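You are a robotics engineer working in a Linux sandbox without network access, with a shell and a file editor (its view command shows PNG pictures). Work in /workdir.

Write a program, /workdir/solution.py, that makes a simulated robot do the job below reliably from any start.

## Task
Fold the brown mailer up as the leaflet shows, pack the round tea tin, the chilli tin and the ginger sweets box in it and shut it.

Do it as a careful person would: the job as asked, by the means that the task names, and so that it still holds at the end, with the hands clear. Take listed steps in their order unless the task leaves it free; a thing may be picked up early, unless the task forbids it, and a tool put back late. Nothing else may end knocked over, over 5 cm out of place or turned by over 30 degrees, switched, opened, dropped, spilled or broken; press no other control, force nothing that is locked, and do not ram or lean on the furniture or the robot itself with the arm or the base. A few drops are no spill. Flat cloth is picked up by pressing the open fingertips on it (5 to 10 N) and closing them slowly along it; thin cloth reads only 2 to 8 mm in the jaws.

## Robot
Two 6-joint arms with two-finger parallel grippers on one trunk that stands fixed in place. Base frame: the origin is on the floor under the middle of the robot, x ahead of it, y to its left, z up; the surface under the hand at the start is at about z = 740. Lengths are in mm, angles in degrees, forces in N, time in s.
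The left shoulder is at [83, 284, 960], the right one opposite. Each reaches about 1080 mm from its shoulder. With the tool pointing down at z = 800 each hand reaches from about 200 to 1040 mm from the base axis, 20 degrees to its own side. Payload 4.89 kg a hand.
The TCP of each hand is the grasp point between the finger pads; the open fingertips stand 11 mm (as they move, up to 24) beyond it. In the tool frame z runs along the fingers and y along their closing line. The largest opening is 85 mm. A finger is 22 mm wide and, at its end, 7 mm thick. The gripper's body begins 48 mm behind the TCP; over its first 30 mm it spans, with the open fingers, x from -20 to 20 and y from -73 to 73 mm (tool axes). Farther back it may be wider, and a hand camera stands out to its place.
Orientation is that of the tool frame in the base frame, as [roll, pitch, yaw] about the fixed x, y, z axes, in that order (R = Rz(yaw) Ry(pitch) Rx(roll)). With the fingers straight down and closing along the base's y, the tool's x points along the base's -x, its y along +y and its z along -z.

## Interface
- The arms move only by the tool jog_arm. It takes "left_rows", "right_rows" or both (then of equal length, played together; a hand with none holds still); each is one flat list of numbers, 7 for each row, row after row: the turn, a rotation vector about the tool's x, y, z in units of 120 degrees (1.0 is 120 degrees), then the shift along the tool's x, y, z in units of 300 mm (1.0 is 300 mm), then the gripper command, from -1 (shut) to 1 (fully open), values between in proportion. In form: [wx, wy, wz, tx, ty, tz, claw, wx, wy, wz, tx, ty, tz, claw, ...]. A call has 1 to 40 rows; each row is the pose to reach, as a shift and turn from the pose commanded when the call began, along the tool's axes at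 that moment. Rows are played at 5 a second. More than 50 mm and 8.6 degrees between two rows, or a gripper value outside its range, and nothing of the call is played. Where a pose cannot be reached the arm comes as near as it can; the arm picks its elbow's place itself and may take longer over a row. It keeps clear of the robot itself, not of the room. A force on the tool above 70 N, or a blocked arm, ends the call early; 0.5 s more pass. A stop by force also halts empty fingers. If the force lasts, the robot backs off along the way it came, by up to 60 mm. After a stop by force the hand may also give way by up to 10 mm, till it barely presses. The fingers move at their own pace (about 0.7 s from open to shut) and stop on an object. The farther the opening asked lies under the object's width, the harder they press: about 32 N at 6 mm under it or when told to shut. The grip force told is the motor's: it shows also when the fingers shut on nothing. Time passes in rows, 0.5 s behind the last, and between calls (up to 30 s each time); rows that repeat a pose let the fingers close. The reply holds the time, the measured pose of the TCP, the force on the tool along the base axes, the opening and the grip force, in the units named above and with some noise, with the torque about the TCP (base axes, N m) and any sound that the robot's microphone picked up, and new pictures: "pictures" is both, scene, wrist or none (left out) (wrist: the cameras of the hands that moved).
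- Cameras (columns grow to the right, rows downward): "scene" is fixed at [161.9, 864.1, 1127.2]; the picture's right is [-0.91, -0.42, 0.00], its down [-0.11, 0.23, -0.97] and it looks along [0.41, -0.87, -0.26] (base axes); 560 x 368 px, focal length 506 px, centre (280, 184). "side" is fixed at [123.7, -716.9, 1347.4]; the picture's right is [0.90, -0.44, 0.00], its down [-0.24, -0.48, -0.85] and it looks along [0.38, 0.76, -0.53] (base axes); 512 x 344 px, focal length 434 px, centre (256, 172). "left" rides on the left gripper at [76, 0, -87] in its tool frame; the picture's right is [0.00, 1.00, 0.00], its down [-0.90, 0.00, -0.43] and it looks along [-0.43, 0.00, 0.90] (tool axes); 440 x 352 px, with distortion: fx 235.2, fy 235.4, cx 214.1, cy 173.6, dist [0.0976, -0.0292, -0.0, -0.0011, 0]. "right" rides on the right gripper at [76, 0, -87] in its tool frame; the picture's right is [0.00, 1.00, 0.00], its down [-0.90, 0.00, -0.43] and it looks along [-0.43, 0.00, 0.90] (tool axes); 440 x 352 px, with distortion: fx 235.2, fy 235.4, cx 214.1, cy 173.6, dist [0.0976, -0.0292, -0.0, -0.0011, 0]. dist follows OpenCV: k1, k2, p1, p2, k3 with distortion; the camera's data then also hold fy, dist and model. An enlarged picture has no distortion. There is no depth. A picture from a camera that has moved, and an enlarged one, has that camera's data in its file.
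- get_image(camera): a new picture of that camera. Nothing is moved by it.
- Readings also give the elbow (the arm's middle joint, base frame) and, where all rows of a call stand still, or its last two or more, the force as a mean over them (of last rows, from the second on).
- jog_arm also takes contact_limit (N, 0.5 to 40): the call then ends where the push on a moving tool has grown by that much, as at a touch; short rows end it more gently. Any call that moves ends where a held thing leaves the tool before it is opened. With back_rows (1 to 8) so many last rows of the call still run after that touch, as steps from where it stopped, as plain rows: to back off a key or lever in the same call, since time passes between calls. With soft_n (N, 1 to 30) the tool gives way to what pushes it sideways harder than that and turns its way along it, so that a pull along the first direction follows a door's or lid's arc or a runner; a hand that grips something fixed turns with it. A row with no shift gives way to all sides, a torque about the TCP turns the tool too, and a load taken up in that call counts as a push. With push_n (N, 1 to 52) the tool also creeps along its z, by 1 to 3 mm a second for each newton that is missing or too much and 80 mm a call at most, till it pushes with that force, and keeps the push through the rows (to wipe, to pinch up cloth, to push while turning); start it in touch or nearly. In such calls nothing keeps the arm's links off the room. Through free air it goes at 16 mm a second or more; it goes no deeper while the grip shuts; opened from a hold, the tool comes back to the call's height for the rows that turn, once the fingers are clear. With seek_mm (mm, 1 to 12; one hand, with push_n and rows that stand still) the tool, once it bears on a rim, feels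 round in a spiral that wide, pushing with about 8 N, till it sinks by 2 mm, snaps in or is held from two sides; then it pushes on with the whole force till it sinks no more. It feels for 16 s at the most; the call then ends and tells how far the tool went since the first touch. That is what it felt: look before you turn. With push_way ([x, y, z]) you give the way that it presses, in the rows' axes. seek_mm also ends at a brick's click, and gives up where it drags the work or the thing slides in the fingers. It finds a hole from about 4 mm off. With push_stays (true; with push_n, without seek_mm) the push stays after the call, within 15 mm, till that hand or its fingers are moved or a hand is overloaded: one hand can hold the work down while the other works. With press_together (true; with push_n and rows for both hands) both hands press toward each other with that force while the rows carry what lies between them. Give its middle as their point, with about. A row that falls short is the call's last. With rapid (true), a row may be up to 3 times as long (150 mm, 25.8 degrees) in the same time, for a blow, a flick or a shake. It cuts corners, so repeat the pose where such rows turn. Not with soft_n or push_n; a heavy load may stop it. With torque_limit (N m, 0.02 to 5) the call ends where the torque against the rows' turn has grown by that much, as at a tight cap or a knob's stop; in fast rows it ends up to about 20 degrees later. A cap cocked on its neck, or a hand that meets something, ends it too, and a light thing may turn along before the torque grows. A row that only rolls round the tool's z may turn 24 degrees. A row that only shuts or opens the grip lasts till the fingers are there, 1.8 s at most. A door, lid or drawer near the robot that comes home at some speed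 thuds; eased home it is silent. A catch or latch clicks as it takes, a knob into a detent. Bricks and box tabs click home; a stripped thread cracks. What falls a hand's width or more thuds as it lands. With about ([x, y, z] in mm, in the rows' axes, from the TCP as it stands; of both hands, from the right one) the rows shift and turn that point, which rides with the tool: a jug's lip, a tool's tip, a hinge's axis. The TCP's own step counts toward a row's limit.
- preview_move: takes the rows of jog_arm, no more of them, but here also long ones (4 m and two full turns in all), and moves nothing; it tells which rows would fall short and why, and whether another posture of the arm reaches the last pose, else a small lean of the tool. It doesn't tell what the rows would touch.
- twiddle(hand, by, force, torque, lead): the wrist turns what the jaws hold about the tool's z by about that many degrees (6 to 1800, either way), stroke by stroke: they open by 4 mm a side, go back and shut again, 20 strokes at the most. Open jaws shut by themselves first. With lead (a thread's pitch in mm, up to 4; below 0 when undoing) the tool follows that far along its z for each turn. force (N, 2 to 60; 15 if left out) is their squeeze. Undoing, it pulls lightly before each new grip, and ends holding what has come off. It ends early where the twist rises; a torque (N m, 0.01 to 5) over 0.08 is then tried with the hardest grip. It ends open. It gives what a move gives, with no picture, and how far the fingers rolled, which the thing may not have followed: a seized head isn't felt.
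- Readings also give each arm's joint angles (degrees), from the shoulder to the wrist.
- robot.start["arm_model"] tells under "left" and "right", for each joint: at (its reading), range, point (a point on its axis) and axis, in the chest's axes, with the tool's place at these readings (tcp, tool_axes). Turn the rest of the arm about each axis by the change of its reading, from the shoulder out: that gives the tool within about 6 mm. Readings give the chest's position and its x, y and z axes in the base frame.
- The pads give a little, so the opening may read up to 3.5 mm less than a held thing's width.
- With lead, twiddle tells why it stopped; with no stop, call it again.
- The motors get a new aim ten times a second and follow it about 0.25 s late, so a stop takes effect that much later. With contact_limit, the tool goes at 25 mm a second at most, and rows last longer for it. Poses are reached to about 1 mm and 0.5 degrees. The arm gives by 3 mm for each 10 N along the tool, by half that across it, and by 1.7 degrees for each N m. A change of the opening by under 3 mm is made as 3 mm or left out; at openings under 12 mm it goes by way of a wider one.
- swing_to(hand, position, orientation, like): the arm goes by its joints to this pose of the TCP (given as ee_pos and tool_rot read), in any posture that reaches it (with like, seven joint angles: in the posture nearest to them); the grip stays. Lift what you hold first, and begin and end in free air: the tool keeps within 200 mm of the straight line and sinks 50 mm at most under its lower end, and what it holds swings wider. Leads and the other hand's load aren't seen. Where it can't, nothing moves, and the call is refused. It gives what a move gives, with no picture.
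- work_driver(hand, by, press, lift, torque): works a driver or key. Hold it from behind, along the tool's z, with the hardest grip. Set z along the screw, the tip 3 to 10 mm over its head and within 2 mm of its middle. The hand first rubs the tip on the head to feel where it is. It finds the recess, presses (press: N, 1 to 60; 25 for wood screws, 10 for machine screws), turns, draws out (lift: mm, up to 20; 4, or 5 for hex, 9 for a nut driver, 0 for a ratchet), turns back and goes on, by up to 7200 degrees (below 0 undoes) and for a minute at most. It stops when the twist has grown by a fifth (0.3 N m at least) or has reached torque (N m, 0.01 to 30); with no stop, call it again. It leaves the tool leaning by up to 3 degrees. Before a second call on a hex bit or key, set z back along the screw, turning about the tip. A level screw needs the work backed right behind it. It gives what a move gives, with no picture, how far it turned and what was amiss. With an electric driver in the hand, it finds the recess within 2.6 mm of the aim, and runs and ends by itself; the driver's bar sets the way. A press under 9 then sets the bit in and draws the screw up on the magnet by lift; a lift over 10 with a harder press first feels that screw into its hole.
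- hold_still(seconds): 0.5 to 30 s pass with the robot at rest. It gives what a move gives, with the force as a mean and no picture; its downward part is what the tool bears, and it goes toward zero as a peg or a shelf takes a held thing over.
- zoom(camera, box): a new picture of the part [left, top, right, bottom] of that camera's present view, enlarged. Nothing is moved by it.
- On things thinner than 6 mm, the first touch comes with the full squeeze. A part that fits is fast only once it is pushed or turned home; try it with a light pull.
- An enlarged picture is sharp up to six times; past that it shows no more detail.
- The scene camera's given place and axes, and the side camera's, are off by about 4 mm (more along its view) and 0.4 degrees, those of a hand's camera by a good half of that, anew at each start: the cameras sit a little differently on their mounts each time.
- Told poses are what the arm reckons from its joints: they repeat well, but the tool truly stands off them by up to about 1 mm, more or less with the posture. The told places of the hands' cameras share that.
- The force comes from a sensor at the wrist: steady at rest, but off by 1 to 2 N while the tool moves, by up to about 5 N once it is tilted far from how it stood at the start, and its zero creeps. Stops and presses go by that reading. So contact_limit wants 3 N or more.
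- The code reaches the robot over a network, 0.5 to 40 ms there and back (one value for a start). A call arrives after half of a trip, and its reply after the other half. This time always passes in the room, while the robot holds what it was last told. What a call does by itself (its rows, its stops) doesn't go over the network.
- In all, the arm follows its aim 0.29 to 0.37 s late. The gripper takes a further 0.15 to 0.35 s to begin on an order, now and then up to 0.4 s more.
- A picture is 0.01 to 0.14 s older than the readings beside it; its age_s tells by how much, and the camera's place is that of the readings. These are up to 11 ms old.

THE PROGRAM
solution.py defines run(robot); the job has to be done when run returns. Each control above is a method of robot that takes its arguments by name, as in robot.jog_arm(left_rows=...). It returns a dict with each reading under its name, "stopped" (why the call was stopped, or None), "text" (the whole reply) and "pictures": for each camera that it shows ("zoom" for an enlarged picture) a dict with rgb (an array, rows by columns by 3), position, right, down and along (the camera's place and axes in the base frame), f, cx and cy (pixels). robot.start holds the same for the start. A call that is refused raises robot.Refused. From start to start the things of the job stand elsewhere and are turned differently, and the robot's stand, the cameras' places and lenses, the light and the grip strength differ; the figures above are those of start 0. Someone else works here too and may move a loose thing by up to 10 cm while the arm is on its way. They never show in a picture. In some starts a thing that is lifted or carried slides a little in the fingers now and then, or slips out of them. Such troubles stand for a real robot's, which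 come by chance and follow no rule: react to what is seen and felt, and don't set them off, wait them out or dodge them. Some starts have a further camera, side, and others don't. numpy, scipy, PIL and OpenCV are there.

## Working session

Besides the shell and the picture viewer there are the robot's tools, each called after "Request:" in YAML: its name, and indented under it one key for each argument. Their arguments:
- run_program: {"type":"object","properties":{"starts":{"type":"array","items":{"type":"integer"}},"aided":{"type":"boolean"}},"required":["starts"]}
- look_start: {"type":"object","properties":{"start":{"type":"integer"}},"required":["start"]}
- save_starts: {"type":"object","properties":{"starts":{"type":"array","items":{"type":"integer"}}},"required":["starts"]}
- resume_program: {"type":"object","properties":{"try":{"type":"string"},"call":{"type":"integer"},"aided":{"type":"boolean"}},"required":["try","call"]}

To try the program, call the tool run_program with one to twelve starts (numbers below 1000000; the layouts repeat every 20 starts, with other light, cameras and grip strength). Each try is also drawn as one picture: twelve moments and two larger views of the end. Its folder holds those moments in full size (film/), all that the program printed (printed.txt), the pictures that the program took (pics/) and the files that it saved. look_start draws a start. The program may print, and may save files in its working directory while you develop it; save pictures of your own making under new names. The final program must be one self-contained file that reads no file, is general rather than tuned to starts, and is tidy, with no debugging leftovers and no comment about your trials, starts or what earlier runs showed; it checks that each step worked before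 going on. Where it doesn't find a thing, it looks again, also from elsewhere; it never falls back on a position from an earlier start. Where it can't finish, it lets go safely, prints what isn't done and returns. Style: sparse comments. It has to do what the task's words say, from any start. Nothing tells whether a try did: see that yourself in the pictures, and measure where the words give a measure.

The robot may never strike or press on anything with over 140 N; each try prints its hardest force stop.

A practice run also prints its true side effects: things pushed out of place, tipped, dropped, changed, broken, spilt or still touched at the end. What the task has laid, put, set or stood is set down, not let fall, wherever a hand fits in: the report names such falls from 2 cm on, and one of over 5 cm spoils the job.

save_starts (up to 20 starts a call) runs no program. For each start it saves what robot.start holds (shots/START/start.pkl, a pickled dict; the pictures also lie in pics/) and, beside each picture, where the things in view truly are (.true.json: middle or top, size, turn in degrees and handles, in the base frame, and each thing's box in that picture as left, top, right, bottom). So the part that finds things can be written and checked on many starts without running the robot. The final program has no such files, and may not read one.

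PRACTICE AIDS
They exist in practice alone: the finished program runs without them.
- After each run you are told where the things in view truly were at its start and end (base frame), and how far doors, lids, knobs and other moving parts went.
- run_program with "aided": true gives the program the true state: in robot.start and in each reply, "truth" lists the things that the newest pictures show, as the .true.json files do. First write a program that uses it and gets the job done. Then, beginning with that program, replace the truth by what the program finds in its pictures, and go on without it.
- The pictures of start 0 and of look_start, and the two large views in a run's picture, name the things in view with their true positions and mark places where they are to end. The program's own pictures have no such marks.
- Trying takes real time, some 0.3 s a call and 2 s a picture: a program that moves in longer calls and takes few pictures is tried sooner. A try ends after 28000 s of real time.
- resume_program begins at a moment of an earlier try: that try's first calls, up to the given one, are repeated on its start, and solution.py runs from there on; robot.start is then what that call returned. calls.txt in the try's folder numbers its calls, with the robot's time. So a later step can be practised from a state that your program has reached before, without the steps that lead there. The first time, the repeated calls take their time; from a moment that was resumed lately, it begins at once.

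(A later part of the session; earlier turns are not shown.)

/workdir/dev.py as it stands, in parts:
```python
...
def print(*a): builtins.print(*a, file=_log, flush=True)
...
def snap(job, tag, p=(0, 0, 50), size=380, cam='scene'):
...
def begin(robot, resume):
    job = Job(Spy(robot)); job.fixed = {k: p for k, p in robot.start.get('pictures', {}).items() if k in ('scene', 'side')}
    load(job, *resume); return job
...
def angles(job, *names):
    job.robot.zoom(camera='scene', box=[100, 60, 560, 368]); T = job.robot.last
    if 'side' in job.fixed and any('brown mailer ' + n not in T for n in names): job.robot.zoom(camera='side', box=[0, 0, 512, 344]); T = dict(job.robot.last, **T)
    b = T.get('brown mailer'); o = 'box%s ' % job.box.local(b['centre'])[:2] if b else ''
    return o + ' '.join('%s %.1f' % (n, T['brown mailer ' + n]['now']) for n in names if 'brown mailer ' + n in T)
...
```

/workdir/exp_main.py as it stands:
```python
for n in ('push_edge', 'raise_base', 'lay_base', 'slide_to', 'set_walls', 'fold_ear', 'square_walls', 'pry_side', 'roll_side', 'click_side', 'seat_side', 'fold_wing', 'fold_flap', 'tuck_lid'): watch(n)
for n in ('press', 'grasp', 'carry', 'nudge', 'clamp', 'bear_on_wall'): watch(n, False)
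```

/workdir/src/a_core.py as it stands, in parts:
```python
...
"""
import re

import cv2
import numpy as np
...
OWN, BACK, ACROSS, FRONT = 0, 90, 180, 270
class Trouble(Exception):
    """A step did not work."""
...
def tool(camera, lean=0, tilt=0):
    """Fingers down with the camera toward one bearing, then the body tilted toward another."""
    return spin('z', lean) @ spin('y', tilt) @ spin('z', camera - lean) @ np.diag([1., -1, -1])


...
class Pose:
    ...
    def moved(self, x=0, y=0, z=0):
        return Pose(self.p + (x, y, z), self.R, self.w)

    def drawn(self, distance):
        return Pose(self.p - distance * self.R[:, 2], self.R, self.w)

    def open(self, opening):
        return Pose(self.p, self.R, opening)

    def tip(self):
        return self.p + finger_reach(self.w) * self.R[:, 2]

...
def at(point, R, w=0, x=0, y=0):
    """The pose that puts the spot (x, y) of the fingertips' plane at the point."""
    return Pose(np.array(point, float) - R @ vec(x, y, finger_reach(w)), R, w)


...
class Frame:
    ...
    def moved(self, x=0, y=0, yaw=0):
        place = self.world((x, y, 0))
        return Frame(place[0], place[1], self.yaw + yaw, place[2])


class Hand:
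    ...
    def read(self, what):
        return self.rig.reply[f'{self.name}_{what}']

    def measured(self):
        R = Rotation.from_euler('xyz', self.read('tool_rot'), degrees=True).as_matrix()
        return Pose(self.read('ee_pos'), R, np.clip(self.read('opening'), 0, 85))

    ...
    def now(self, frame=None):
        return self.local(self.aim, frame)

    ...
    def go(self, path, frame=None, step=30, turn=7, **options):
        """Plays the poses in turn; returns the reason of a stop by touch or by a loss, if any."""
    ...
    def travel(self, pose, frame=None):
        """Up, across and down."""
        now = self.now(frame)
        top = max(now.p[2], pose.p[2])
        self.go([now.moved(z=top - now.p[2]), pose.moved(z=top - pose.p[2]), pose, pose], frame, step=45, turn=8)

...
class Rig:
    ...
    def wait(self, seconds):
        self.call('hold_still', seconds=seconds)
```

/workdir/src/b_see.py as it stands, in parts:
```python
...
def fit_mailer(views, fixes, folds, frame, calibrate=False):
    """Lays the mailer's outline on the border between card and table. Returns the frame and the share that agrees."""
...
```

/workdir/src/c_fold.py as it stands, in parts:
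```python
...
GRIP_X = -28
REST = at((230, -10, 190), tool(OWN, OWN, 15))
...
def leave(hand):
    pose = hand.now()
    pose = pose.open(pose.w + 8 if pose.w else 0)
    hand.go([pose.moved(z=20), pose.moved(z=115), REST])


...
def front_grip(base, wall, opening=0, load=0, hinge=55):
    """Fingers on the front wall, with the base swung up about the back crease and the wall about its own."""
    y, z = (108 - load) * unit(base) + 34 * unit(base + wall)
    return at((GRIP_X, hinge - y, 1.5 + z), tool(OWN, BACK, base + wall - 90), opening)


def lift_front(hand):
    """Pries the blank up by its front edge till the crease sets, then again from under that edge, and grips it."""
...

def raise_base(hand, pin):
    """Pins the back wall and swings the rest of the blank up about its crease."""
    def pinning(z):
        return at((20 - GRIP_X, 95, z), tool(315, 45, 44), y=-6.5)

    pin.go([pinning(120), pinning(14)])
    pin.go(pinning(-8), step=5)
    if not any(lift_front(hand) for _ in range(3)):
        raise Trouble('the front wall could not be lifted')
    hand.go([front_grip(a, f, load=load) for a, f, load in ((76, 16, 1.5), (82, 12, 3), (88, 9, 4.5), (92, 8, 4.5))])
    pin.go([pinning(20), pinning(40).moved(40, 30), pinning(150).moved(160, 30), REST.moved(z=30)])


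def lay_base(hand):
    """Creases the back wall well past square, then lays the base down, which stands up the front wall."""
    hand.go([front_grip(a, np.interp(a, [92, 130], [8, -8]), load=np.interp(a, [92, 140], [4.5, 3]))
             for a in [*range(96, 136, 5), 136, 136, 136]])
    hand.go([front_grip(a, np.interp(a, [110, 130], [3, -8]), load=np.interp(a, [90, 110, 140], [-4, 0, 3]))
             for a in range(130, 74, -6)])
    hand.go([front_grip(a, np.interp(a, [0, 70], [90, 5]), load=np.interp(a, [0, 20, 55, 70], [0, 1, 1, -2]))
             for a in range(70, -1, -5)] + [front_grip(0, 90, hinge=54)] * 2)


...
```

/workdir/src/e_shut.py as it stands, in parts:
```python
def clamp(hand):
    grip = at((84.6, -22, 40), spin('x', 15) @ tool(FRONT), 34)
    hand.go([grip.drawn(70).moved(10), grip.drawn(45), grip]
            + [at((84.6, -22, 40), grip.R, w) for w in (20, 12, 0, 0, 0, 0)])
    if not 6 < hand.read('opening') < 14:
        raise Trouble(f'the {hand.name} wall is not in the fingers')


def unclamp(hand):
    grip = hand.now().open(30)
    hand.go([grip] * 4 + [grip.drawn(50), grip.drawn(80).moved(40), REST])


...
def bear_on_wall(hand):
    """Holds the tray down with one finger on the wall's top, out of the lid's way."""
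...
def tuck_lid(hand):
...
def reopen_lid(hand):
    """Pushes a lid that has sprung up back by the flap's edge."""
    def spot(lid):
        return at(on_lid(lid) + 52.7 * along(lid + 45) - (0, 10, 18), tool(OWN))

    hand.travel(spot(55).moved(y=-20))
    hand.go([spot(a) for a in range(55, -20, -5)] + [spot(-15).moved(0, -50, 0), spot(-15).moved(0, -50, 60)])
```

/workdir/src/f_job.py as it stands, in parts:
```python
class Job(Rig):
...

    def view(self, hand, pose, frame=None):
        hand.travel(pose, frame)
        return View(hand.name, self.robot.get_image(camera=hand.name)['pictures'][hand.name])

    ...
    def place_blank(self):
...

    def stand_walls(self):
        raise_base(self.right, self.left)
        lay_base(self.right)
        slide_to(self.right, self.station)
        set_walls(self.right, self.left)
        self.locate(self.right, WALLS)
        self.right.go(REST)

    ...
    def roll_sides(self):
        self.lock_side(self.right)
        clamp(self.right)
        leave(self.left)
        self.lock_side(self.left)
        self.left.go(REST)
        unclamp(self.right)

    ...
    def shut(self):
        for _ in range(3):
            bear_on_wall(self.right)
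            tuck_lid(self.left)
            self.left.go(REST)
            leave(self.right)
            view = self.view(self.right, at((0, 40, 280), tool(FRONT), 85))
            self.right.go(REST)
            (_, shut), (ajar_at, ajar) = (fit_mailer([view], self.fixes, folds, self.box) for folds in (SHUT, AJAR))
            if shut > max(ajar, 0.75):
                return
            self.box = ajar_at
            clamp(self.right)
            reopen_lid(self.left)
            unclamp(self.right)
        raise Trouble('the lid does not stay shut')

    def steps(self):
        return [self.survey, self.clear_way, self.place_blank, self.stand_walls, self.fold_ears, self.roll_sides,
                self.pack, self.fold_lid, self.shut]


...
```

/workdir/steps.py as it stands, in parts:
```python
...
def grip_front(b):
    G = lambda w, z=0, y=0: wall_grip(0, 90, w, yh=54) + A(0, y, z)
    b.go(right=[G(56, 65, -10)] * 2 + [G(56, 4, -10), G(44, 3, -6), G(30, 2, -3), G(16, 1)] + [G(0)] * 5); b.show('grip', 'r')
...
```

```bash
cd /workdir; python3 - <<'EOF'
p='src/f_job.py'; s=open(p).read()
s=s.replace('''        for _ in range(3):
            bear_on_wall(self.right)
''','''        for again in (False, True, True):
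            bear_on_wall(self.right)
            if again:
                reopen_lid(self.left)
''').replace('''            clamp(self.right)
            reopen_lid(self.left)
            unclamp(self.right)
        raise''','''        raise''')
open(p,'w').write(s)
EOF
cat > exp.py <<'EOF'
def main(robot):
    job = begin(robot, ('070_start101', 'shut')); job.robot.n = 275
    for h in (job.left, job.right): h.aim = h.measured()
    view = job.view(job.right, at((0, 40, 280), tool(FRONT), 85)); job.right.go(REST)
    (_, shut), (job.box, ajar) = (fit_mailer([view], job.fixes, folds, job.box) for folds in (SHUT, AJAR))
    bear_on_wall(job.right); reopen_lid(job.left); print(angles(job, 'lid', 'tuck flap', 'back wall', 'left lid wing')); snap(job, 're')
    tuck_lid(job.left); print(angles(job, 'lid', 'tuck flap', 'back wall', 'left lid wing')); job.left.go(REST); leave(job.right)
    job.wait(30); job.wait(30); print(angles(job, 'lid', 'tuck flap', 'back wall', 'left lid wing'))
EOF
```

```text
(no output)
```

Request:
resume_program:
  try: "070_start101"
  call: 275
  aided: true

```text
start 101: the program ran to its end; ended at 899 s after 20 calls; force stops 0; side effects: none; picture: runs/073_start101/film.png
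truly, at the start (base frame, mm): brown mailer middle [326.0, -143.0, 741.0], turned -95.0 degrees; round tea tin middle [383.0, 136.0, 751.0], turned 86.0 degrees; brown mailer inside top [330.0, -144.0, 743.0], turned -95.0 degrees; chilli tin middle [463.0, 154.0, 752.0], turned 150.0 degrees; ginger sweets box middle [562.0, 128.0, 750.0], turned -12.0 degrees; mailer leaflet middle [766.0, -160.0, 873.0], turned -94.0 degrees; brown mailer right lid wing middle [482.0, -257.0, 741.0], turned to 0.0 degrees (shut 90.0, open 0.0); brown mailer tuck flap middle [568.0, -167.0, 741.0], turned to -0.0 degrees (shut 90.0, open 0.0); brown mailer lid middle [491.0, -159.0, 741.0], turned to -0.0 degrees (shut 90.0, open 0.0); brown mailer right back ear middle [397.0, -259.0, 741.0], turned to 0.0 degrees (shut 90.0, open 0.0); brown mailer back wall middle [409.0, -151.0, 741.0], turned to -0.0 degrees (shut 90.0, open 0.0); tea towel middle [444.0, -579.0, 760.0], its own corners [[447.0, -574.0, 741.0], [365.0, -477.0, 744.0], [507.0, -537.0, 741.0], [431.0, -738.0, 741.0]], 27% lying open; brown mailer left lid wing middle [501.0, -61.0, 741.0], turned to 0.0 degrees (shut 90.0, open 0.0); brown mailer right wall top middle [312.0, -294.0, 741.0], turned to 0.0 degrees (shut 90.0, open 0.0); brown mailer right inner wall middle [308.0, -326.0, 741.0], turned to 0.0 degrees (shut 90.0, open 0.0); brown mailer right outer wall middle [315.0, -261.0, 741.0], turned to -0.0 degrees (shut 90.0, open 0.0)
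truly, at the end (base frame, mm): brown mailer left wall top middle [479.0, -54.0, 801.0], turned to 87.0 degrees (shut 90.0, open 0.0); brown mailer right wall top middle [483.0, -224.0, 801.0], turned to 86.5 degrees (shut 90.0, open 0.0); brown mailer left outer wall middle [479.0, -50.0, 771.0], turned to 89.5 degrees (shut 90.0, open 0.0); brown mailer right outer wall middle [483.0, -227.0, 771.0], turned to 89.6 degrees (shut 90.0, open 0.0); brown mailer left lid wing middle [479.0, -64.0, 778.0], turned to 94.8 degrees (shut 90.0, open 0.0); brown mailer right lid wing middle [483.0, -214.0, 778.0], turned to 94.4 degrees (shut 90.0, open 0.0); brown mailer right inner wall middle [483.0, -221.0, 772.0], turned to 93.8 degrees (shut 90.0, open 0.0); brown mailer lid middle [481.0, -139.0, 800.0], turned to 89.9 degrees (shut 90.0, open 0.0); tea towel middle [444.0, -579.0, 760.0], its own corners [[447.0, -574.0, 741.0], [365.0, -477.0, 744.0], [507.0, -537.0, 741.0], [431.0, -738.0, 741.0]], 27% lying open; brown mailer tuck flap middle [429.0, -140.0, 773.0], turned to 89.7 degrees (shut 90.0, open 0.0); brown mailer front wall middle [426.0, -140.0, 771.0], turned to 89.2 degrees (shut 90.0, open 0.0); brown mailer back wall middle [534.0, -138.0, 771.0], turned to 91.2 degrees (shut 90.0, open 0.0); mailer leaflet middle [766.0, -160.0, 873.0], turned -94.0 degrees
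truly, parts that move: brown mailer right lid wing turns from 90 (shut) to 0 (open) degrees: 0 at the start, 0 to 94.4 on the way, 94.4 at the end; brown mailer tuck flap turns from 90 (shut) to 0 (open) degrees: -0 at the start, -0 to 113.3 on the way, 89.7 at the end; brown mailer lid turns from 90 (shut) to 0 (open) degrees: -0 at the start, -0 to 89.9 on the way, 89.9 at the end; brown mailer right back ear turns from 90 (shut) to 0 (open) degrees: 0 at the start, 0 to 90 on the way, 89.8 at the end; brown mailer back wall turns from 90 (shut) to 0 (open) degrees: -0 at the start, -0 to 91.3 on the way, 91.2 at the end; brown mailer left lid wing turns from 90 (shut) to 0 (open) degrees: 0 at the start, 0 to 94.9 on the way, 94.8 at the end; brown mailer right wall top turns from 90 (shut) to 0 (open) degrees: 0 at the start, 0 to 86.6 on the way, 86.5 at the end; brown mailer right inner wall turns from 90 (shut) to 0 (open) degrees: 0 at the start, 0 to 94.4 on the way, 93.8 at the end
```

```bash
cd /workdir; ./L
```

```text
/workdir/runs/073_start101
   fit (477.9,-139.5,-88.6) share 0.65 
   fit (478.8,-139.7,-88.4) share 0.96 
lid 4.8 tuck flap 50.6 back wall 89.3 left lid wing 94.9
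   <284 re> box[-0.6 1.2 -0.6 0.0], front 91, lid 5, tuck flap 51
lid 89.9 tuck flap 89.7 back wall 91.2 left lid wing 94.8
lid 89.9 tuck flap 89.7 back wall 91.2 left lid wing 94.8
```

```bash
cd /workdir; python3 - <<'EOF'
p='src/c_fold.py'; s=open(p).read()
a=s.index("def raise_base"); b=s.index("def lay_base")
s=s[:a]+'''def pinning(z):
    return at((20 - GRIP_X, 95, z), tool(315, 45, 44), y=-6.5)


def pin_back(hand):
    hand.go([pinning(120), pinning(14)])
    hand.go(pinning(-8), step=5)


def unpin(hand):
    hand.go([pinning(20), pinning(40).moved(40, 30), pinning(150).moved(160, 30), REST.moved(z=30)])


def raise_base(hand):
    hand.go([front_grip(a, f, load=load) for a, f, load in ((76, 16, 1.5), (82, 12, 3), (88, 9, 4.5), (92, 8, 4.5))])


'''+s[b:]
open(p,'w').write(s)
p='src/f_job.py'; s=open(p).read()
a=s.index("    def stand_walls"); b=s.index("        lay_base(self.right)")
s=s[:a]+'''    def grip_front(self):
        """Pins the back wall and gets the front wall into the right hand, the rest of the blank swung up."""
        for _ in range(3):
            self.place_blank()
            self.right.travel(at((60, -70, 200), tool(OWN), 50))
            pin_back(self.left)
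            place, share = fit_mailer([self.view(self.right)], self.fixes, FLAT, self.box)
            unmoved = share > 0.6 and np.linalg.norm(place.origin - self.box.origin) < 6
            if unmoved and any(lift_front(self.right) for _ in range(3)):
                return
            self.right.travel(REST.moved(z=60))
            unpin(self.left)
        raise Trouble('the front wall could not be lifted')

    def stand_walls(self):
        self.grip_front()
        raise_base(self.right)
        unpin(self.left)
'''+s[b:]
s=s.replace('''    def view(self, hand, pose, frame=None):
        hand.travel(pose, frame)
''','''    def view(self, hand, pose=None, frame=None):
        if pose:
            hand.travel(pose, frame)
''')
a=s.index("    def steps")
s=s[:a]+'''    def let_go(self, hand):
        opening = hand.read('opening')
        hand.aim = hand.measured().open(hand.aim.w)
        if opening > max(hand.aim.w + 5, 35):
            hand.go(hand.now().moved(z=-hand.now().tip()[2]), contact_limit=4)
        pose = hand.now().open(min(opening + 8, 85))
        hand.go([pose] * 4 + [pose.drawn(60)])
        hand.travel(REST.moved(z=80))

    def steps(self):
        return [self.survey, self.clear_way, self.stand_walls, self.fold_ears, self.roll_sides, self.pack, self.fold_lid, self.shut]


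def run(robot):
    job = Job(robot)
    steps = job.steps()
    try:
        while steps:
            steps[0]()
            steps.pop(0)
        print('The mailer is folded, packed and shut.')
    except (Trouble, robot.Refused) as trouble:
        print(f'Stopped: {trouble}. Not done:', ', '.join(step.__name__.replace('_', ' ') for step in steps))
        for hand in (job.left, job.right):
            with suppress(Trouble, robot.Refused):
                job.let_go(hand)
'''
open(p,'w').write(s)
p='src/a_core.py'; s=open(p).read()
s=s.replace("import re\n","import re\nfrom contextlib import suppress\n")
open(p,'w').write(s)
EOF
cat exp_main.py > exp.py; echo "def main(robot): play(robot)" >> exp.py; python3 -c "
import glob
exec(''.join(open(f).read() for f in sorted(glob.glob('src/*.py'))))"
```

```text
(no output)
```

Request:
run_program:
  starts: [102,104,106,107,110,113,114,117,118,119]
  aided: true

```text
start 102: the program ran to its end; ended at 119 s after 57 calls; force stops 0; side effects: none; picture: runs/074_start102/film.png
truly, at the start (base frame, mm): brown mailer middle [420.0, -97.0, 741.0], turned -105.0 degrees; round tea tin middle [421.0, 197.0, 751.0], turned -92.0 degrees; brown mailer inside top [424.0, -98.0, 743.0], turned -105.0 degrees; chilli tin middle [491.0, 265.0, 752.0], turned 1.0 degrees; ginger sweets box middle [639.0, 160.0, 750.0], turned -112.0 degrees; brown mailer lid middle [580.0, -139.0, 741.0], turned to -0.0 degrees (shut 90.0, open 0.0); brown mailer back wall middle [501.0, -118.0, 741.0], turned to -0.0 degrees (shut 90.0, open 0.0); brown mailer right lid wing middle [556.0, -235.0, 741.0], turned to 0.0 degrees (shut 90.0, open 0.0); brown mailer right back ear middle [472.0, -223.0, 741.0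], turned to 0.0 degrees (shut 90.0, open 0.0); brown mailer tuck flap middle [656.0, -159.0, 741.0], turned to -0.0 degrees (shut 90.0, open 0.0); brown mailer right outer wall middle [390.0, -212.0, 741.0], turned to -0.0 degrees (shut 90.0, open 0.0); brown mailer left lid wing middle [605.0, -44.0, 741.0], turned to 0.0 degrees (shut 90.0, open 0.0); brown mailer left back ear middle [527.0, -13.0, 741.0], turned to 0.0 degrees (shut 90.0, open 0.0); brown mailer right wall top middle [382.0, -243.0, 741.0], turned to 0.0 degrees (shut 90.0, open 0.0); brown mailer right inner wall middle [374.0, -275.0, 741.0], turned to 0.0 degrees (shut 90.0, open 0.0); brown mailer left outer wall middle [449.0, 17.0, 741.0], turned to -0.0 degrees (shut 90.0, open 0.0)
truly, at the end (base frame, mm): brown mailer middle [420.0, -97.0, 742.0], turned -105.0 degrees; round tea tin middle [421.0, 197.0, 751.0], turned -92.0 degrees; brown mailer inside top [424.0, -98.0, 743.0], turned -105.0 degrees; chilli tin middle [491.0, 265.0, 752.0], turned 1.0 degrees; ginger sweets box middle [701.0, 100.0, 750.0], turned -180.0 degrees; brown mailer left inner wall middle [466.0, 80.0, 742.0], turned to -0.0 degrees (shut 90.0, open 0.0); brown mailer left wall top middle [458.0, 49.0, 742.0], turned to -0.0 degrees (shut 90.0, open 0.0); brown mailer left outer wall middle [450.0, 17.0, 742.0], turned to 0.0 degrees (shut 90.0, open 0.0); brown mailer right inner wall middle [374.0, -274.0, 742.0], turned to -0.0 degrees (shut 90.0, open 0.0); brown mailer left front ear middle [368.0, 29.0, 742.0], turned to 0.0 degrees (shut 90.0, open 0.0); brown mailer right wall top middle [382.0, -243.0, 742.0], turned to -0.0 degrees (shut 90.0, open 0.0); brown mailer left back ear middle [527.0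, -13.0, 742.0], turned to 0.2 degrees (shut 90.0, open 0.0); brown mailer right outer wall middle [390.0, -211.0, 742.0], turned to -0.0 degrees (shut 90.0, open 0.0); brown mailer right front ear middle [313.0, -182.0, 742.0], turned to -0.0 degrees (shut 90.0, open 0.0); brown mailer right back ear middle [472.0, -223.0, 742.0], turned to 0.0 degrees (shut 90.0, open 0.0); brown mailer left lid wing middle [606.0, -44.0, 742.0], turned to 0.4 degrees (shut 90.0, open 0.0)
truly, parts that move: brown mailer lid turns from 90 (shut) to 0 (open) degrees: -0 at the start, -0 to 0.1 on the way, 0.1 at the end; brown mailer back wall turns from 90 (shut) to 0 (open) degrees: -0 at the start, -0 to -0 on the way, -0 at the end; brown mailer right lid wing turns from 90 (shut) to 0 (open) degrees: 0 at the start, 0 to 0 on the way, 0 at the end; brown mailer right back ear turns from 90 (shut) to 0 (open) degrees: 0 at the start, 0 to 0 on the way, 0 at the end; brown mailer tuck flap turns from 90 (shut) to 0 (open) degrees: -0 at the start, -0 to -0 on the way, -0 at the end; brown mailer right outer wall turns from 90 (shut) to 0 (open) degrees: -0 at the start, -0 to -0 on the way, -0 at the end; brown mailer left lid wing turns from 90 (shut) to 0 (open) degrees: 0 at the start, 0 to 0.4 on the way, 0.4 at the end; brown mailer left back ear turns from 90 (shut) to 0 (open) degrees: 0 at the start, 0 to 0.2 on the way, 0.2 at the end

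start 104: the program ran to its end; ended at 793 s after 297 calls; force stops 0; side effects: none; picture: runs/074_start104/film.png
truly, at the start (base frame, mm): brown mailer middle [317.0, -120.0, 741.0], turned -84.0 degrees; round tea tin middle [361.0, 188.0, 751.0], turned -100.0 degrees; brown mailer inside top [321.0, -119.0, 743.0], turned -84.0 degrees; chilli tin middle [456.0, 214.0, 752.0], turned 76.0 degrees; ginger sweets box middle [530.0, 113.0, 750.0], turned 87.0 degrees; brown mailer right lid wing middle [492.0, -202.0, 741.0], turned to 0.0 degrees (shut 90.0, open 0.0); mailer leaflet middle [750.0, -154.0, 873.0], turned -97.0 degrees; brown mailer lid middle [482.0, -104.0, 741.0], turned to -0.0 degrees (shut 90.0, open 0.0); brown mailer tuck flap middle [560.0, -96.0, 741.0], turned to -0.0 degrees (shut 90.0, open 0.0); brown mailer right back ear middle [410.0, -220.0, 741.0], turned to 0.0 degrees (shut 90.0, open 0.0); brown mailer back wall middle [401.0, -111.0, 741.0], turned to -0.0 degrees (shut 90.0, open 0.0); brown mailer left lid wing middle [473.0, -5.0, 741.0], turned to 0.0 degrees (shut 90.0, open 0.0); brown mailer right outer wall middle [329.0, -237.0, 741.0], turned to -0.0 degrees (shut 90.0, open 0.0); brown mailer right wall top middle [332.0, -270.0, 741.0], turned to 0.0 degrees (shut 90.0, open 0.0); brown mailer right inner wall middle [335.0, -302.0, 741.0], turned to 0.0 degrees (shut 90.0, open 0.0); brown mailer left back ear middle [389.0, -4.0, 741.0], turned to 0.0 degrees (shut 90.0, open 0.0)
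truly, at the end (base frame, mm): brown mailer middle [474.0, -140.0, 741.0], turned -90.0 degrees; round tea tin middle [497.0, -180.0, 754.0], turned -98.0 degrees; brown mailer inside top [478.0, -140.0, 743.0], turned -90.0 degrees; chilli tin middle [451.0, -181.0, 755.0], turned 69.0 degrees; ginger sweets box middle [474.0, -118.0, 753.0], turned 0.0 degrees; brown mailer right wall top middle [473.0, -225.0, 801.0], turned to 89.4 degrees (shut 90.0, open 0.0); brown mailer left wall top middle [474.0, -54.0, 801.0], turned to 88.7 degrees (shut 90.0, open 0.0); brown mailer right outer wall middle [473.0, -228.0, 771.0], turned to 89.5 degrees (shut 90.0, open 0.0); brown mailer left outer wall middle [474.0, -51.0, 771.0], turned to 89.5 degrees (shut 90.0, open 0.0); brown mailer right lid wing middle [474.0, -216.0, 778.0], turned to 90.3 degrees (shut 90.0, open 0.0); brown mailer right front ear middle [443.0, -225.0, 770.0], turned to 89.5 degrees (shut 90.0, open 0.0); brown mailer left lid wing middle [474.0, -64.0, 778.0], turned to 93.4 degrees (shut 90.0, open 0.0); brown mailer left front ear middle [443.0, -54.0, 770.0], turned to 89.5 degrees (shut 90.0, open 0.0); brown mailer right inner wall middle [474.0, -221.0, 772.0], turned to 89.9 degrees (shut 90.0, open 0.0); brown mailer left inner wall middle [474.0, -58.0, 772.0], turned to 90.6 degrees (shut 90.0, open 0.0); brown mailer right back ear middle [503.0, -225.0, 769.0], turned to 89.5 degrees (shut 90.0, open 0.0)
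truly, parts that move: brown mailer right lid wing turns from 90 (shut) to 0 (open) degrees: 0 at the start, 0 to 152.6 on the way, 90.3 at the end; brown mailer lid turns from 90 (shut) to 0 (open) degrees: -0 at the start, -2.6 to 89.7 on the way, 89.7 at the end; brown mailer tuck flap turns from 90 (shut) to 0 (open) degrees: -0 at the start, -0.2 to 106.1 on the way, 89.9 at the end; brown mailer right back ear turns from 90 (shut) to 0 (open) degrees: 0 at the start, -8.4 to 151.6 on the way, 89.5 at the end; brown mailer back wall turns from 90 (shut) to 0 (open) degrees: -0 at the start, -0 to 145 on the way, 91.1 at the end; brown mailer left lid wing turns from 90 (shut) to 0 (open) degrees: 0 at the start, 0 to 157.2 on the way, 93.4 at the end; brown mailer right outer wall turns from 90 (shut) to 0 (open) degrees: -0 at the start, -0.2 to 90.4 on the way, 89.5 at the end; brown mailer right wall top turns from 90 (shut) to 0 (open) degrees: 0 at the start, 0 to 98.7 on the way, 89.4 at the end

start 106: the program ran to its end; ended at 713 s after 248 calls; force stops 0; side effects: none; picture: runs/074_start106/film.png
truly, at the start (base frame, mm): brown mailer middle [445.0, -131.0, 741.0], turned -83.0 degrees; round tea tin middle [396.0, 175.0, 751.0], turned -105.0 degrees; brown mailer inside top [449.0, -131.0, 743.0], turned -83.0 degrees; chilli tin middle [515.0, 178.0, 752.0], turned 173.0 degrees; ginger sweets box middle [673.0, 89.0, 750.0], turned -119.0 degrees; brown mailer right lid wing middle [621.0, -209.0, 741.0], turned to 0.0 degrees (shut 90.0, open 0.0); mailer leaflet middle [865.0, -141.0, 873.0], turned -85.0 degrees; brown mailer right back ear middle [539.0, -229.0, 741.0], turned to 0.0 degrees (shut 90.0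, open 0.0); brown mailer right inner wall middle [467.0, -313.0, 741.0], turned to 0.0 degrees (shut 90.0, open 0.0); brown mailer right wall top middle [463.0, -281.0, 741.0], turned to 0.0 degrees (shut 90.0, open 0.0); brown mailer lid middle [609.0, -111.0, 741.0], turned to -0.0 degrees (shut 90.0, open 0.0); brown mailer right outer wall middle [459.0, -249.0, 741.0], turned to -0.0 degrees (shut 90.0, open 0.0); brown mailer tuck flap middle [686.0, -102.0, 741.0], turned to -0.0 degrees (shut 90.0, open 0.0); brown mailer back wall middle [528.0, -121.0, 741.0], turned to -0.0 degrees (shut 90.0, open 0.0); brown mailer left inner wall middle [422.0, 50.0, 741.0], turned to 0.0 degrees (shut 90.0, open 0.0); tea towel middle [544.0, -579.0, 760.0], its own corners [[547.0, -574.0, 741.0], [465.0, -477.0, 744.0], [607.0, -537.0, 741.0], [531.0, -738.0, 741.0]], 27% lying open
truly, at the end (base frame, mm): brown mailer middle [482.0, -140.0, 741.0], turned -90.0 degrees; round tea tin middle [503.0, -180.0, 754.0], turned -103.0 degrees; brown mailer inside top [486.0, -140.0, 743.0], turned -90.0 degrees; chilli tin middle [456.0, -181.0, 755.0], turned 170.0 degrees; ginger sweets box middle [480.0, -117.0, 753.0], turned -180.0 degrees; brown mailer left wall top middle [482.0, -54.0, 801.0], turned to 87.3 degrees (shut 90.0, open 0.0); brown mailer right wall top middle [482.0, -225.0, 801.0], turned to 87.0 degrees (shut 90.0, open 0.0); brown mailer left outer wall middle [482.0, -51.0, 771.0], turned to 89.5 degrees (shut 90.0, open 0.0); brown mailer right outer wall middle [482.0, -228.0, 771.0], turned to 89.5 degrees (shut 90.0, open 0.0); brown mailer left front ear middle [451.0, -54.0, 770.0], turned to 89.5 degrees (shut 90.0, open 0.0); brown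 mailer left lid wing middle [483.0, -65.0, 778.0], turned to 95.0 degrees (shut 90.0, open 0.0); brown mailer left inner wall middle [482.0, -58.0, 772.0], turned to 91.9 degrees (shut 90.0, open 0.0); brown mailer right lid wing middle [482.0, -215.0, 778.0], turned to 93.2 degrees (shut 90.0, open 0.0); brown mailer right front ear middle [451.0, -225.0, 770.0], turned to 89.5 degrees (shut 90.0, open 0.0); brown mailer right inner wall middle [482.0, -221.0, 772.0], turned to 92.3 degrees (shut 90.0, open 0.0); brown mailer left back ear middle [512.0, -55.0, 769.0], turned to 89.5 degrees (shut 90.0, open 0.0)
truly, parts that move: brown mailer right lid wing turns from 90 (shut) to 0 (open) degrees: 0 at the start, 0 to 157.4 on the way, 93.2 at the end; brown mailer right back ear turns from 90 (shut) to 0 (open) degrees: 0 at the start, -8.4 to 148.3 on the way, 90 at the end; brown mailer right inner wall turns from 90 (shut) to 0 (open) degrees: 0 at the start, -0.1 to 109.3 on the way, 92.3 at the end; brown mailer right wall top turns from 90 (shut) to 0 (open) degrees: 0 at the start, 0 to 98.4 on the way, 87 at the end; brown mailer lid turns from 90 (shut) to 0 (open) degrees: -0 at the start, -1.8 to 90.4 on the way, 90.4 at the end; brown mailer right outer wall turns from 90 (shut) to 0 (open) degrees: -0 at the start, -0.1 to 90.4 on the way, 89.5 at the end; brown mailer tuck flap turns from 90 (shut) to 0 (open) degrees: -0 at the start, -0 to 111.7 on the way, 89.1 at the end; brown mailer back wall turns from 90 (shut) to 0 (open) degrees: -0 at the start, -0.1 to 144.9 on the way, 91.1 at the end

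start 107: the program ran to its end; ended at 642 s after 258 calls; force stops 0; side effects: none; picture: runs/074_start107/film.png
truly, at the start (base frame, mm): brown mailer middle [452.0, -156.0, 741.0], turned -106.0 degrees; round tea tin middle [415.0, 90.0, 751.0], turned 94.0 degrees; brown mailer inside top [456.0, -157.0, 743.0], turned -106.0 degrees; chilli tin middle [509.0, 202.0, 752.0], turned -108.0 degrees; ginger sweets box middle [595.0, 95.0, 750.0], turned -68.0 degrees; brown mailer right lid wing middle [585.0, -296.0, 741.0], turned to 0.0 degrees (shut 90.0, open 0.0); brown mailer lid middle [611.0, -201.0, 741.0], turned to -0.0 degrees (shut 90.0, open 0.0); brown mailer tuck flap middle [686.0, -222.0, 741.0], turned to -0.0 degrees (shut 90.0, open 0.0); mailer leaflet middle [873.0, -189.0, 873.0], turned -88.0 degrees; brown mailer back wall middle [532.0, -179.0, 741.0], turned to -0.0 degrees (shut 90.0, open 0.0); brown mailer right back ear middle [501.0, -283.0, 741.0], turned to 0.0 degrees (shut 90.0, open 0.0); brown mailer left lid wing middle [638.0, -106.0, 741.0], turned to 0.0 degrees (shut 90.0, open 0.0); brown mailer left back ear middle [560.0, -74.0, 741.0], turned to 0.0 degrees (shut 90.0, open 0.0); brown mailer right outer wall middle [420.0, -270.0, 741.0], turned to -0.0 degrees (shut 90.0, open 0.0); brown mailer right wall top middle [411.0, -301.0, 741.0], turned to 0.0 degrees (shut 90.0, open 0.0); brown mailer right inner wall middle [402.0, -332.0, 741.0], turned to 0.0 degrees (shut 90.0, open 0.0)
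truly, at the end (base frame, mm): brown mailer middle [488.0, -144.0, 741.0], turned -87.0 degrees; round tea tin middle [513.0, -183.0, 754.0], turned 102.0 degrees; brown mailer inside top [492.0, -143.0, 743.0], turned -87.0 degrees; chilli tin middle [467.0, -187.0, 755.0], turned -132.0 degrees; ginger sweets box middle [485.0, -121.0, 753.0], turned 3.0 degrees; brown mailer right lid wing middle [548.0, -239.0, 853.0], turned to 0.0 degrees (shut 90.0, open 0.0); tea towel middle [544.0, -579.0, 760.0], its own corners [[547.0, -574.0, 741.0], [464.0, -477.0, 744.0], [607.0, -537.0, 741.0], [531.0, -739.0, 741.0]], 27% lying open; brown mailer right wall top middle [492.0, -229.0, 801.0], turned to 87.7 degrees (shut 90.0, open 0.0); brown mailer tuck flap middle [543.0, -141.0, 931.0], turned to 0.1 degrees (shut 90.0, open 0.0); brown mailer right outer wall middle [492.0, -232.0, 771.0], turned to 89.5 degrees (shut 90.0, open 0.0); brown mailer right front ear middle [462.0, -230.0, 770.0], turned to 89.5 degrees (shut 90.0, open 0.0); brown mailer right inner wall middle [492.0, -225.0, 772.0], turned to 91.6 degrees (shut 90.0, open 0.0); brown mailer right back ear middle [523.0, -227.0, 770.0], turned to 89.5 degrees (shut 90.0, open 0.0); brown mailer left lid wing middle [537.0, -42.0, 853.0], turned to 0.4 degrees (shut 90.0, open 0.0); brown mailer lid middle [543.0, -141.0, 853.0], turned to 0.6 degrees (shut 90.0, open 0.0); brown mailer front wall middle [434.0, -146.0, 771.0], turned to 89.3 degrees (shut 90.0, open 0.0)
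truly, parts that move: brown mailer right lid wing turns from 90 (shut) to 0 (open) degrees: 0 at the start, 0 to 0.1 on the way, 0 at the end; brown mailer lid turns from 90 (shut) to 0 (open) degrees: -0 at the start, -0 to 1 on the way, 0.6 at the end; brown mailer tuck flap turns from 90 (shut) to 0 (open) degrees: -0 at the start, -0 to 0.1 on the way, 0.1 at the end; brown mailer back wall turns from 90 (shut) to 0 (open) degrees: -0 at the start, -0.1 to 145.1 on the way, 89.3 at the end; brown mailer right back ear turns from 90 (shut) to 0 (open) degrees: 0 at the start, -8.7 to 150.8 on the way, 89.5 at the end; brown mailer left lid wing turns from 90 (shut) to 0 (open) degrees: 0 at the start, 0 to 0.6 on the way, 0.4 at the end; brown mailer left back ear turns from 90 (shut) to 0 (open) degrees: 0 at the start, -20.4 to 151 on the way, 89.5 at the end; brown mailer right outer wall turns from 90 (shut) to 0 (open) degrees: -0 at the start, -0.2 to 90.4 on the way, 89.5 at the end

start 110: the program ran to its end; ended at 769 s after 281 calls; force stops 0; side effects: none; picture: runs/074_start110/film.png
truly, at the start (base frame, mm): brown mailer middle [319.0, -157.0, 741.0], turned -82.0 degrees; round tea tin middle [325.0, 192.0, 751.0], turned -173.0 degrees; brown mailer inside top [323.0, -157.0, 743.0], turned -82.0 degrees; chilli tin middle [411.0, 163.0, 752.0], turned -22.0 degrees; ginger sweets box middle [530.0, 64.0, 750.0], turned 86.0 degrees; mailer leaflet middle [757.0, -124.0, 873.0], turned -95.0 degrees; brown mailer tuck flap middle [560.0, -125.0, 741.0], turned to -0.0 degrees (shut 90.0, open 0.0); brown mailer right lid wing middle [496.0, -233.0, 741.0], turned to 0.0 degrees (shut 90.0, open 0.0); brown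 mailer lid middle [483.0, -135.0, 741.0], turned to -0.0 degrees (shut 90.0, open 0.0); brown mailer right back ear middle [414.0, -254.0, 741.0], turned to 0.0 degrees (shut 90.0, open 0.0); brown mailer back wall middle [402.0, -146.0, 741.0], turned to -0.0 degrees (shut 90.0, open 0.0); brown mailer left lid wing middle [470.0, -38.0, 741.0], turned to 0.0 degrees (shut 90.0, open 0.0); brown mailer right outer wall middle [334.0, -274.0, 741.0], turned to -0.0 degrees (shut 90.0, open 0.0); brown mailer right wall top middle [338.0, -307.0, 741.0], turned to 0.0 degrees (shut 90.0, open 0.0); brown mailer right inner wall middle [343.0, -339.0, 741.0], turned to 0.0 degrees (shut 90.0, open 0.0); brown mailer left back ear middle [386.0, -39.0, 741.0], turned to 0.0 degrees (shut 90.0, open 0.0)
truly, at the end (base frame, mm): brown mailer middle [482.0, -140.0, 741.0], turned -90.0 degrees; round tea tin middle [504.0, -181.0, 754.0], turned -170.0 degrees; brown mailer inside top [486.0, -140.0, 743.0], turned -90.0 degrees; chilli tin middle [458.0, -183.0, 755.0], turned -23.0 degrees; ginger sweets box middle [483.0, -118.0, 753.0], turned 0.0 degrees; brown mailer right wall top middle [482.0, -226.0, 801.0], turned to 87.9 degrees (shut 90.0, open 0.0); brown mailer left wall top middle [482.0, -55.0, 801.0], turned to 86.8 degrees (shut 90.0, open 0.0); brown mailer right outer wall middle [482.0, -229.0, 771.0], turned to 89.5 degrees (shut 90.0, open 0.0); brown mailer left outer wall middle [482.0, -52.0, 771.0], turned to 89.5 degrees (shut 90.0, open 0.0); brown mailer right lid wing middle [482.0, -216.0, 779.0], turned to 93.6 degrees (shut 90.0, open 0.0); brown mailer left lid wing middle [482.0, -65.0, 779.0], turned to 94.1 degrees (shut 90.0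, open 0.0); brown mailer left front ear middle [452.0, -55.0, 770.0], turned to 89.5 degrees (shut 90.0, open 0.0); brown mailer right front ear middle [451.0, -225.0, 770.0], turned to 89.5 degrees (shut 90.0, open 0.0); brown mailer right inner wall middle [482.0, -222.0, 772.0], turned to 91.3 degrees (shut 90.0, open 0.0); brown mailer left inner wall middle [482.0, -59.0, 772.0], turned to 92.5 degrees (shut 90.0, open 0.0); brown mailer right back ear middle [512.0, -226.0, 769.0], turned to 89.5 degrees (shut 90.0, open 0.0)
truly, parts that move: brown mailer tuck flap turns from 90 (shut) to 0 (open) degrees: -0 at the start, -0.5 to 107.6 on the way, 90.4 at the end; brown mailer right lid wing turns from 90 (shut) to 0 (open) degrees: 0 at the start, 0 to 158.5 on the way, 93.6 at the end; brown mailer lid turns from 90 (shut) to 0 (open) degrees: -0 at the start, -1.8 to 89.2 on the way, 89.2 at the end; brown mailer right back ear turns from 90 (shut) to 0 (open) degrees: 0 at the start, -8.4 to 146.9 on the way, 89.5 at the end; brown mailer back wall turns from 90 (shut) to 0 (open) degrees: -0 at the start, -0.1 to 144.9 on the way, 91 at the end; brown mailer left lid wing turns from 90 (shut) to 0 (open) degrees: 0 at the start, 0 to 158.9 on the way, 94.1 at the end; brown mailer right outer wall turns from 90 (shut) to 0 (open) degrees: -0 at the start, -0.2 to 90.4 on the way, 89.5 at the end; brown mailer right wall top turns from 90 (shut) to 0 (open) degrees: 0 at the start, 0 to 98.5 on the way, 87.9 at the end

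start 113: the program ran to its end; ended at 762 s after 278 calls; force stops 0; side effects: none; picture: runs/074_start113/film.png
truly, at the start (base frame, mm): brown mailer middle [376.0, -200.0, 741.0], turned -89.0 degrees; round tea tin middle [404.0, 88.0, 751.0], turned -116.0 degrees; brown mailer inside top [380.0, -200.0, 743.0], turned -89.0 degrees; chilli tin middle [437.0, 187.0, 752.0], turned -86.0 degrees; ginger sweets box middle [561.0, 75.0, 750.0], turned 78.0 degrees; brown mailer right lid wing middle [544.0, -295.0, 741.0], turned to 0.0 degrees (shut 90.0, open 0.0); brown mailer right back ear middle [460.0, -307.0, 741.0], turned to 0.0 degrees (shut 90.0, open 0.0); brown mailer lid middle [542.0, -197.0, 741.0], turned to -0.0 degrees (shut 90.0, open 0.0); brown mailer tuck flap middle [620.0, -195.0, 741.0], turned to -0.0 degrees (shut 90.0, open 0.0); brown mailer back wall middle [460.0, -198.0, 741.0], turned to -0.0 degrees (shut 90.0, open 0.0); brown mailer right outer wall middle [379.0, -318.0, 741.0], turned to -0.0 degrees (shut 90.0, open 0.0); brown mailer right wall top middle [379.0, -351.0, 741.0], turned to 0.0 degrees (shut 90.0, open 0.0); brown mailer right inner wall middle [380.0, -383.0, 741.0], turned to 0.0 degrees (shut 90.0, open 0.0); brown mailer left lid wing middle [540.0, -98.0, 741.0], turned to 0.0 degrees (shut 90.0, open 0.0); mailer leaflet middle [835.0, -177.0, 873.0], turned -91.0 degrees; brown mailer left back ear middle [456.0, -90.0, 741.0], turned to 0.0 degrees (shut 90.0, open 0.0)
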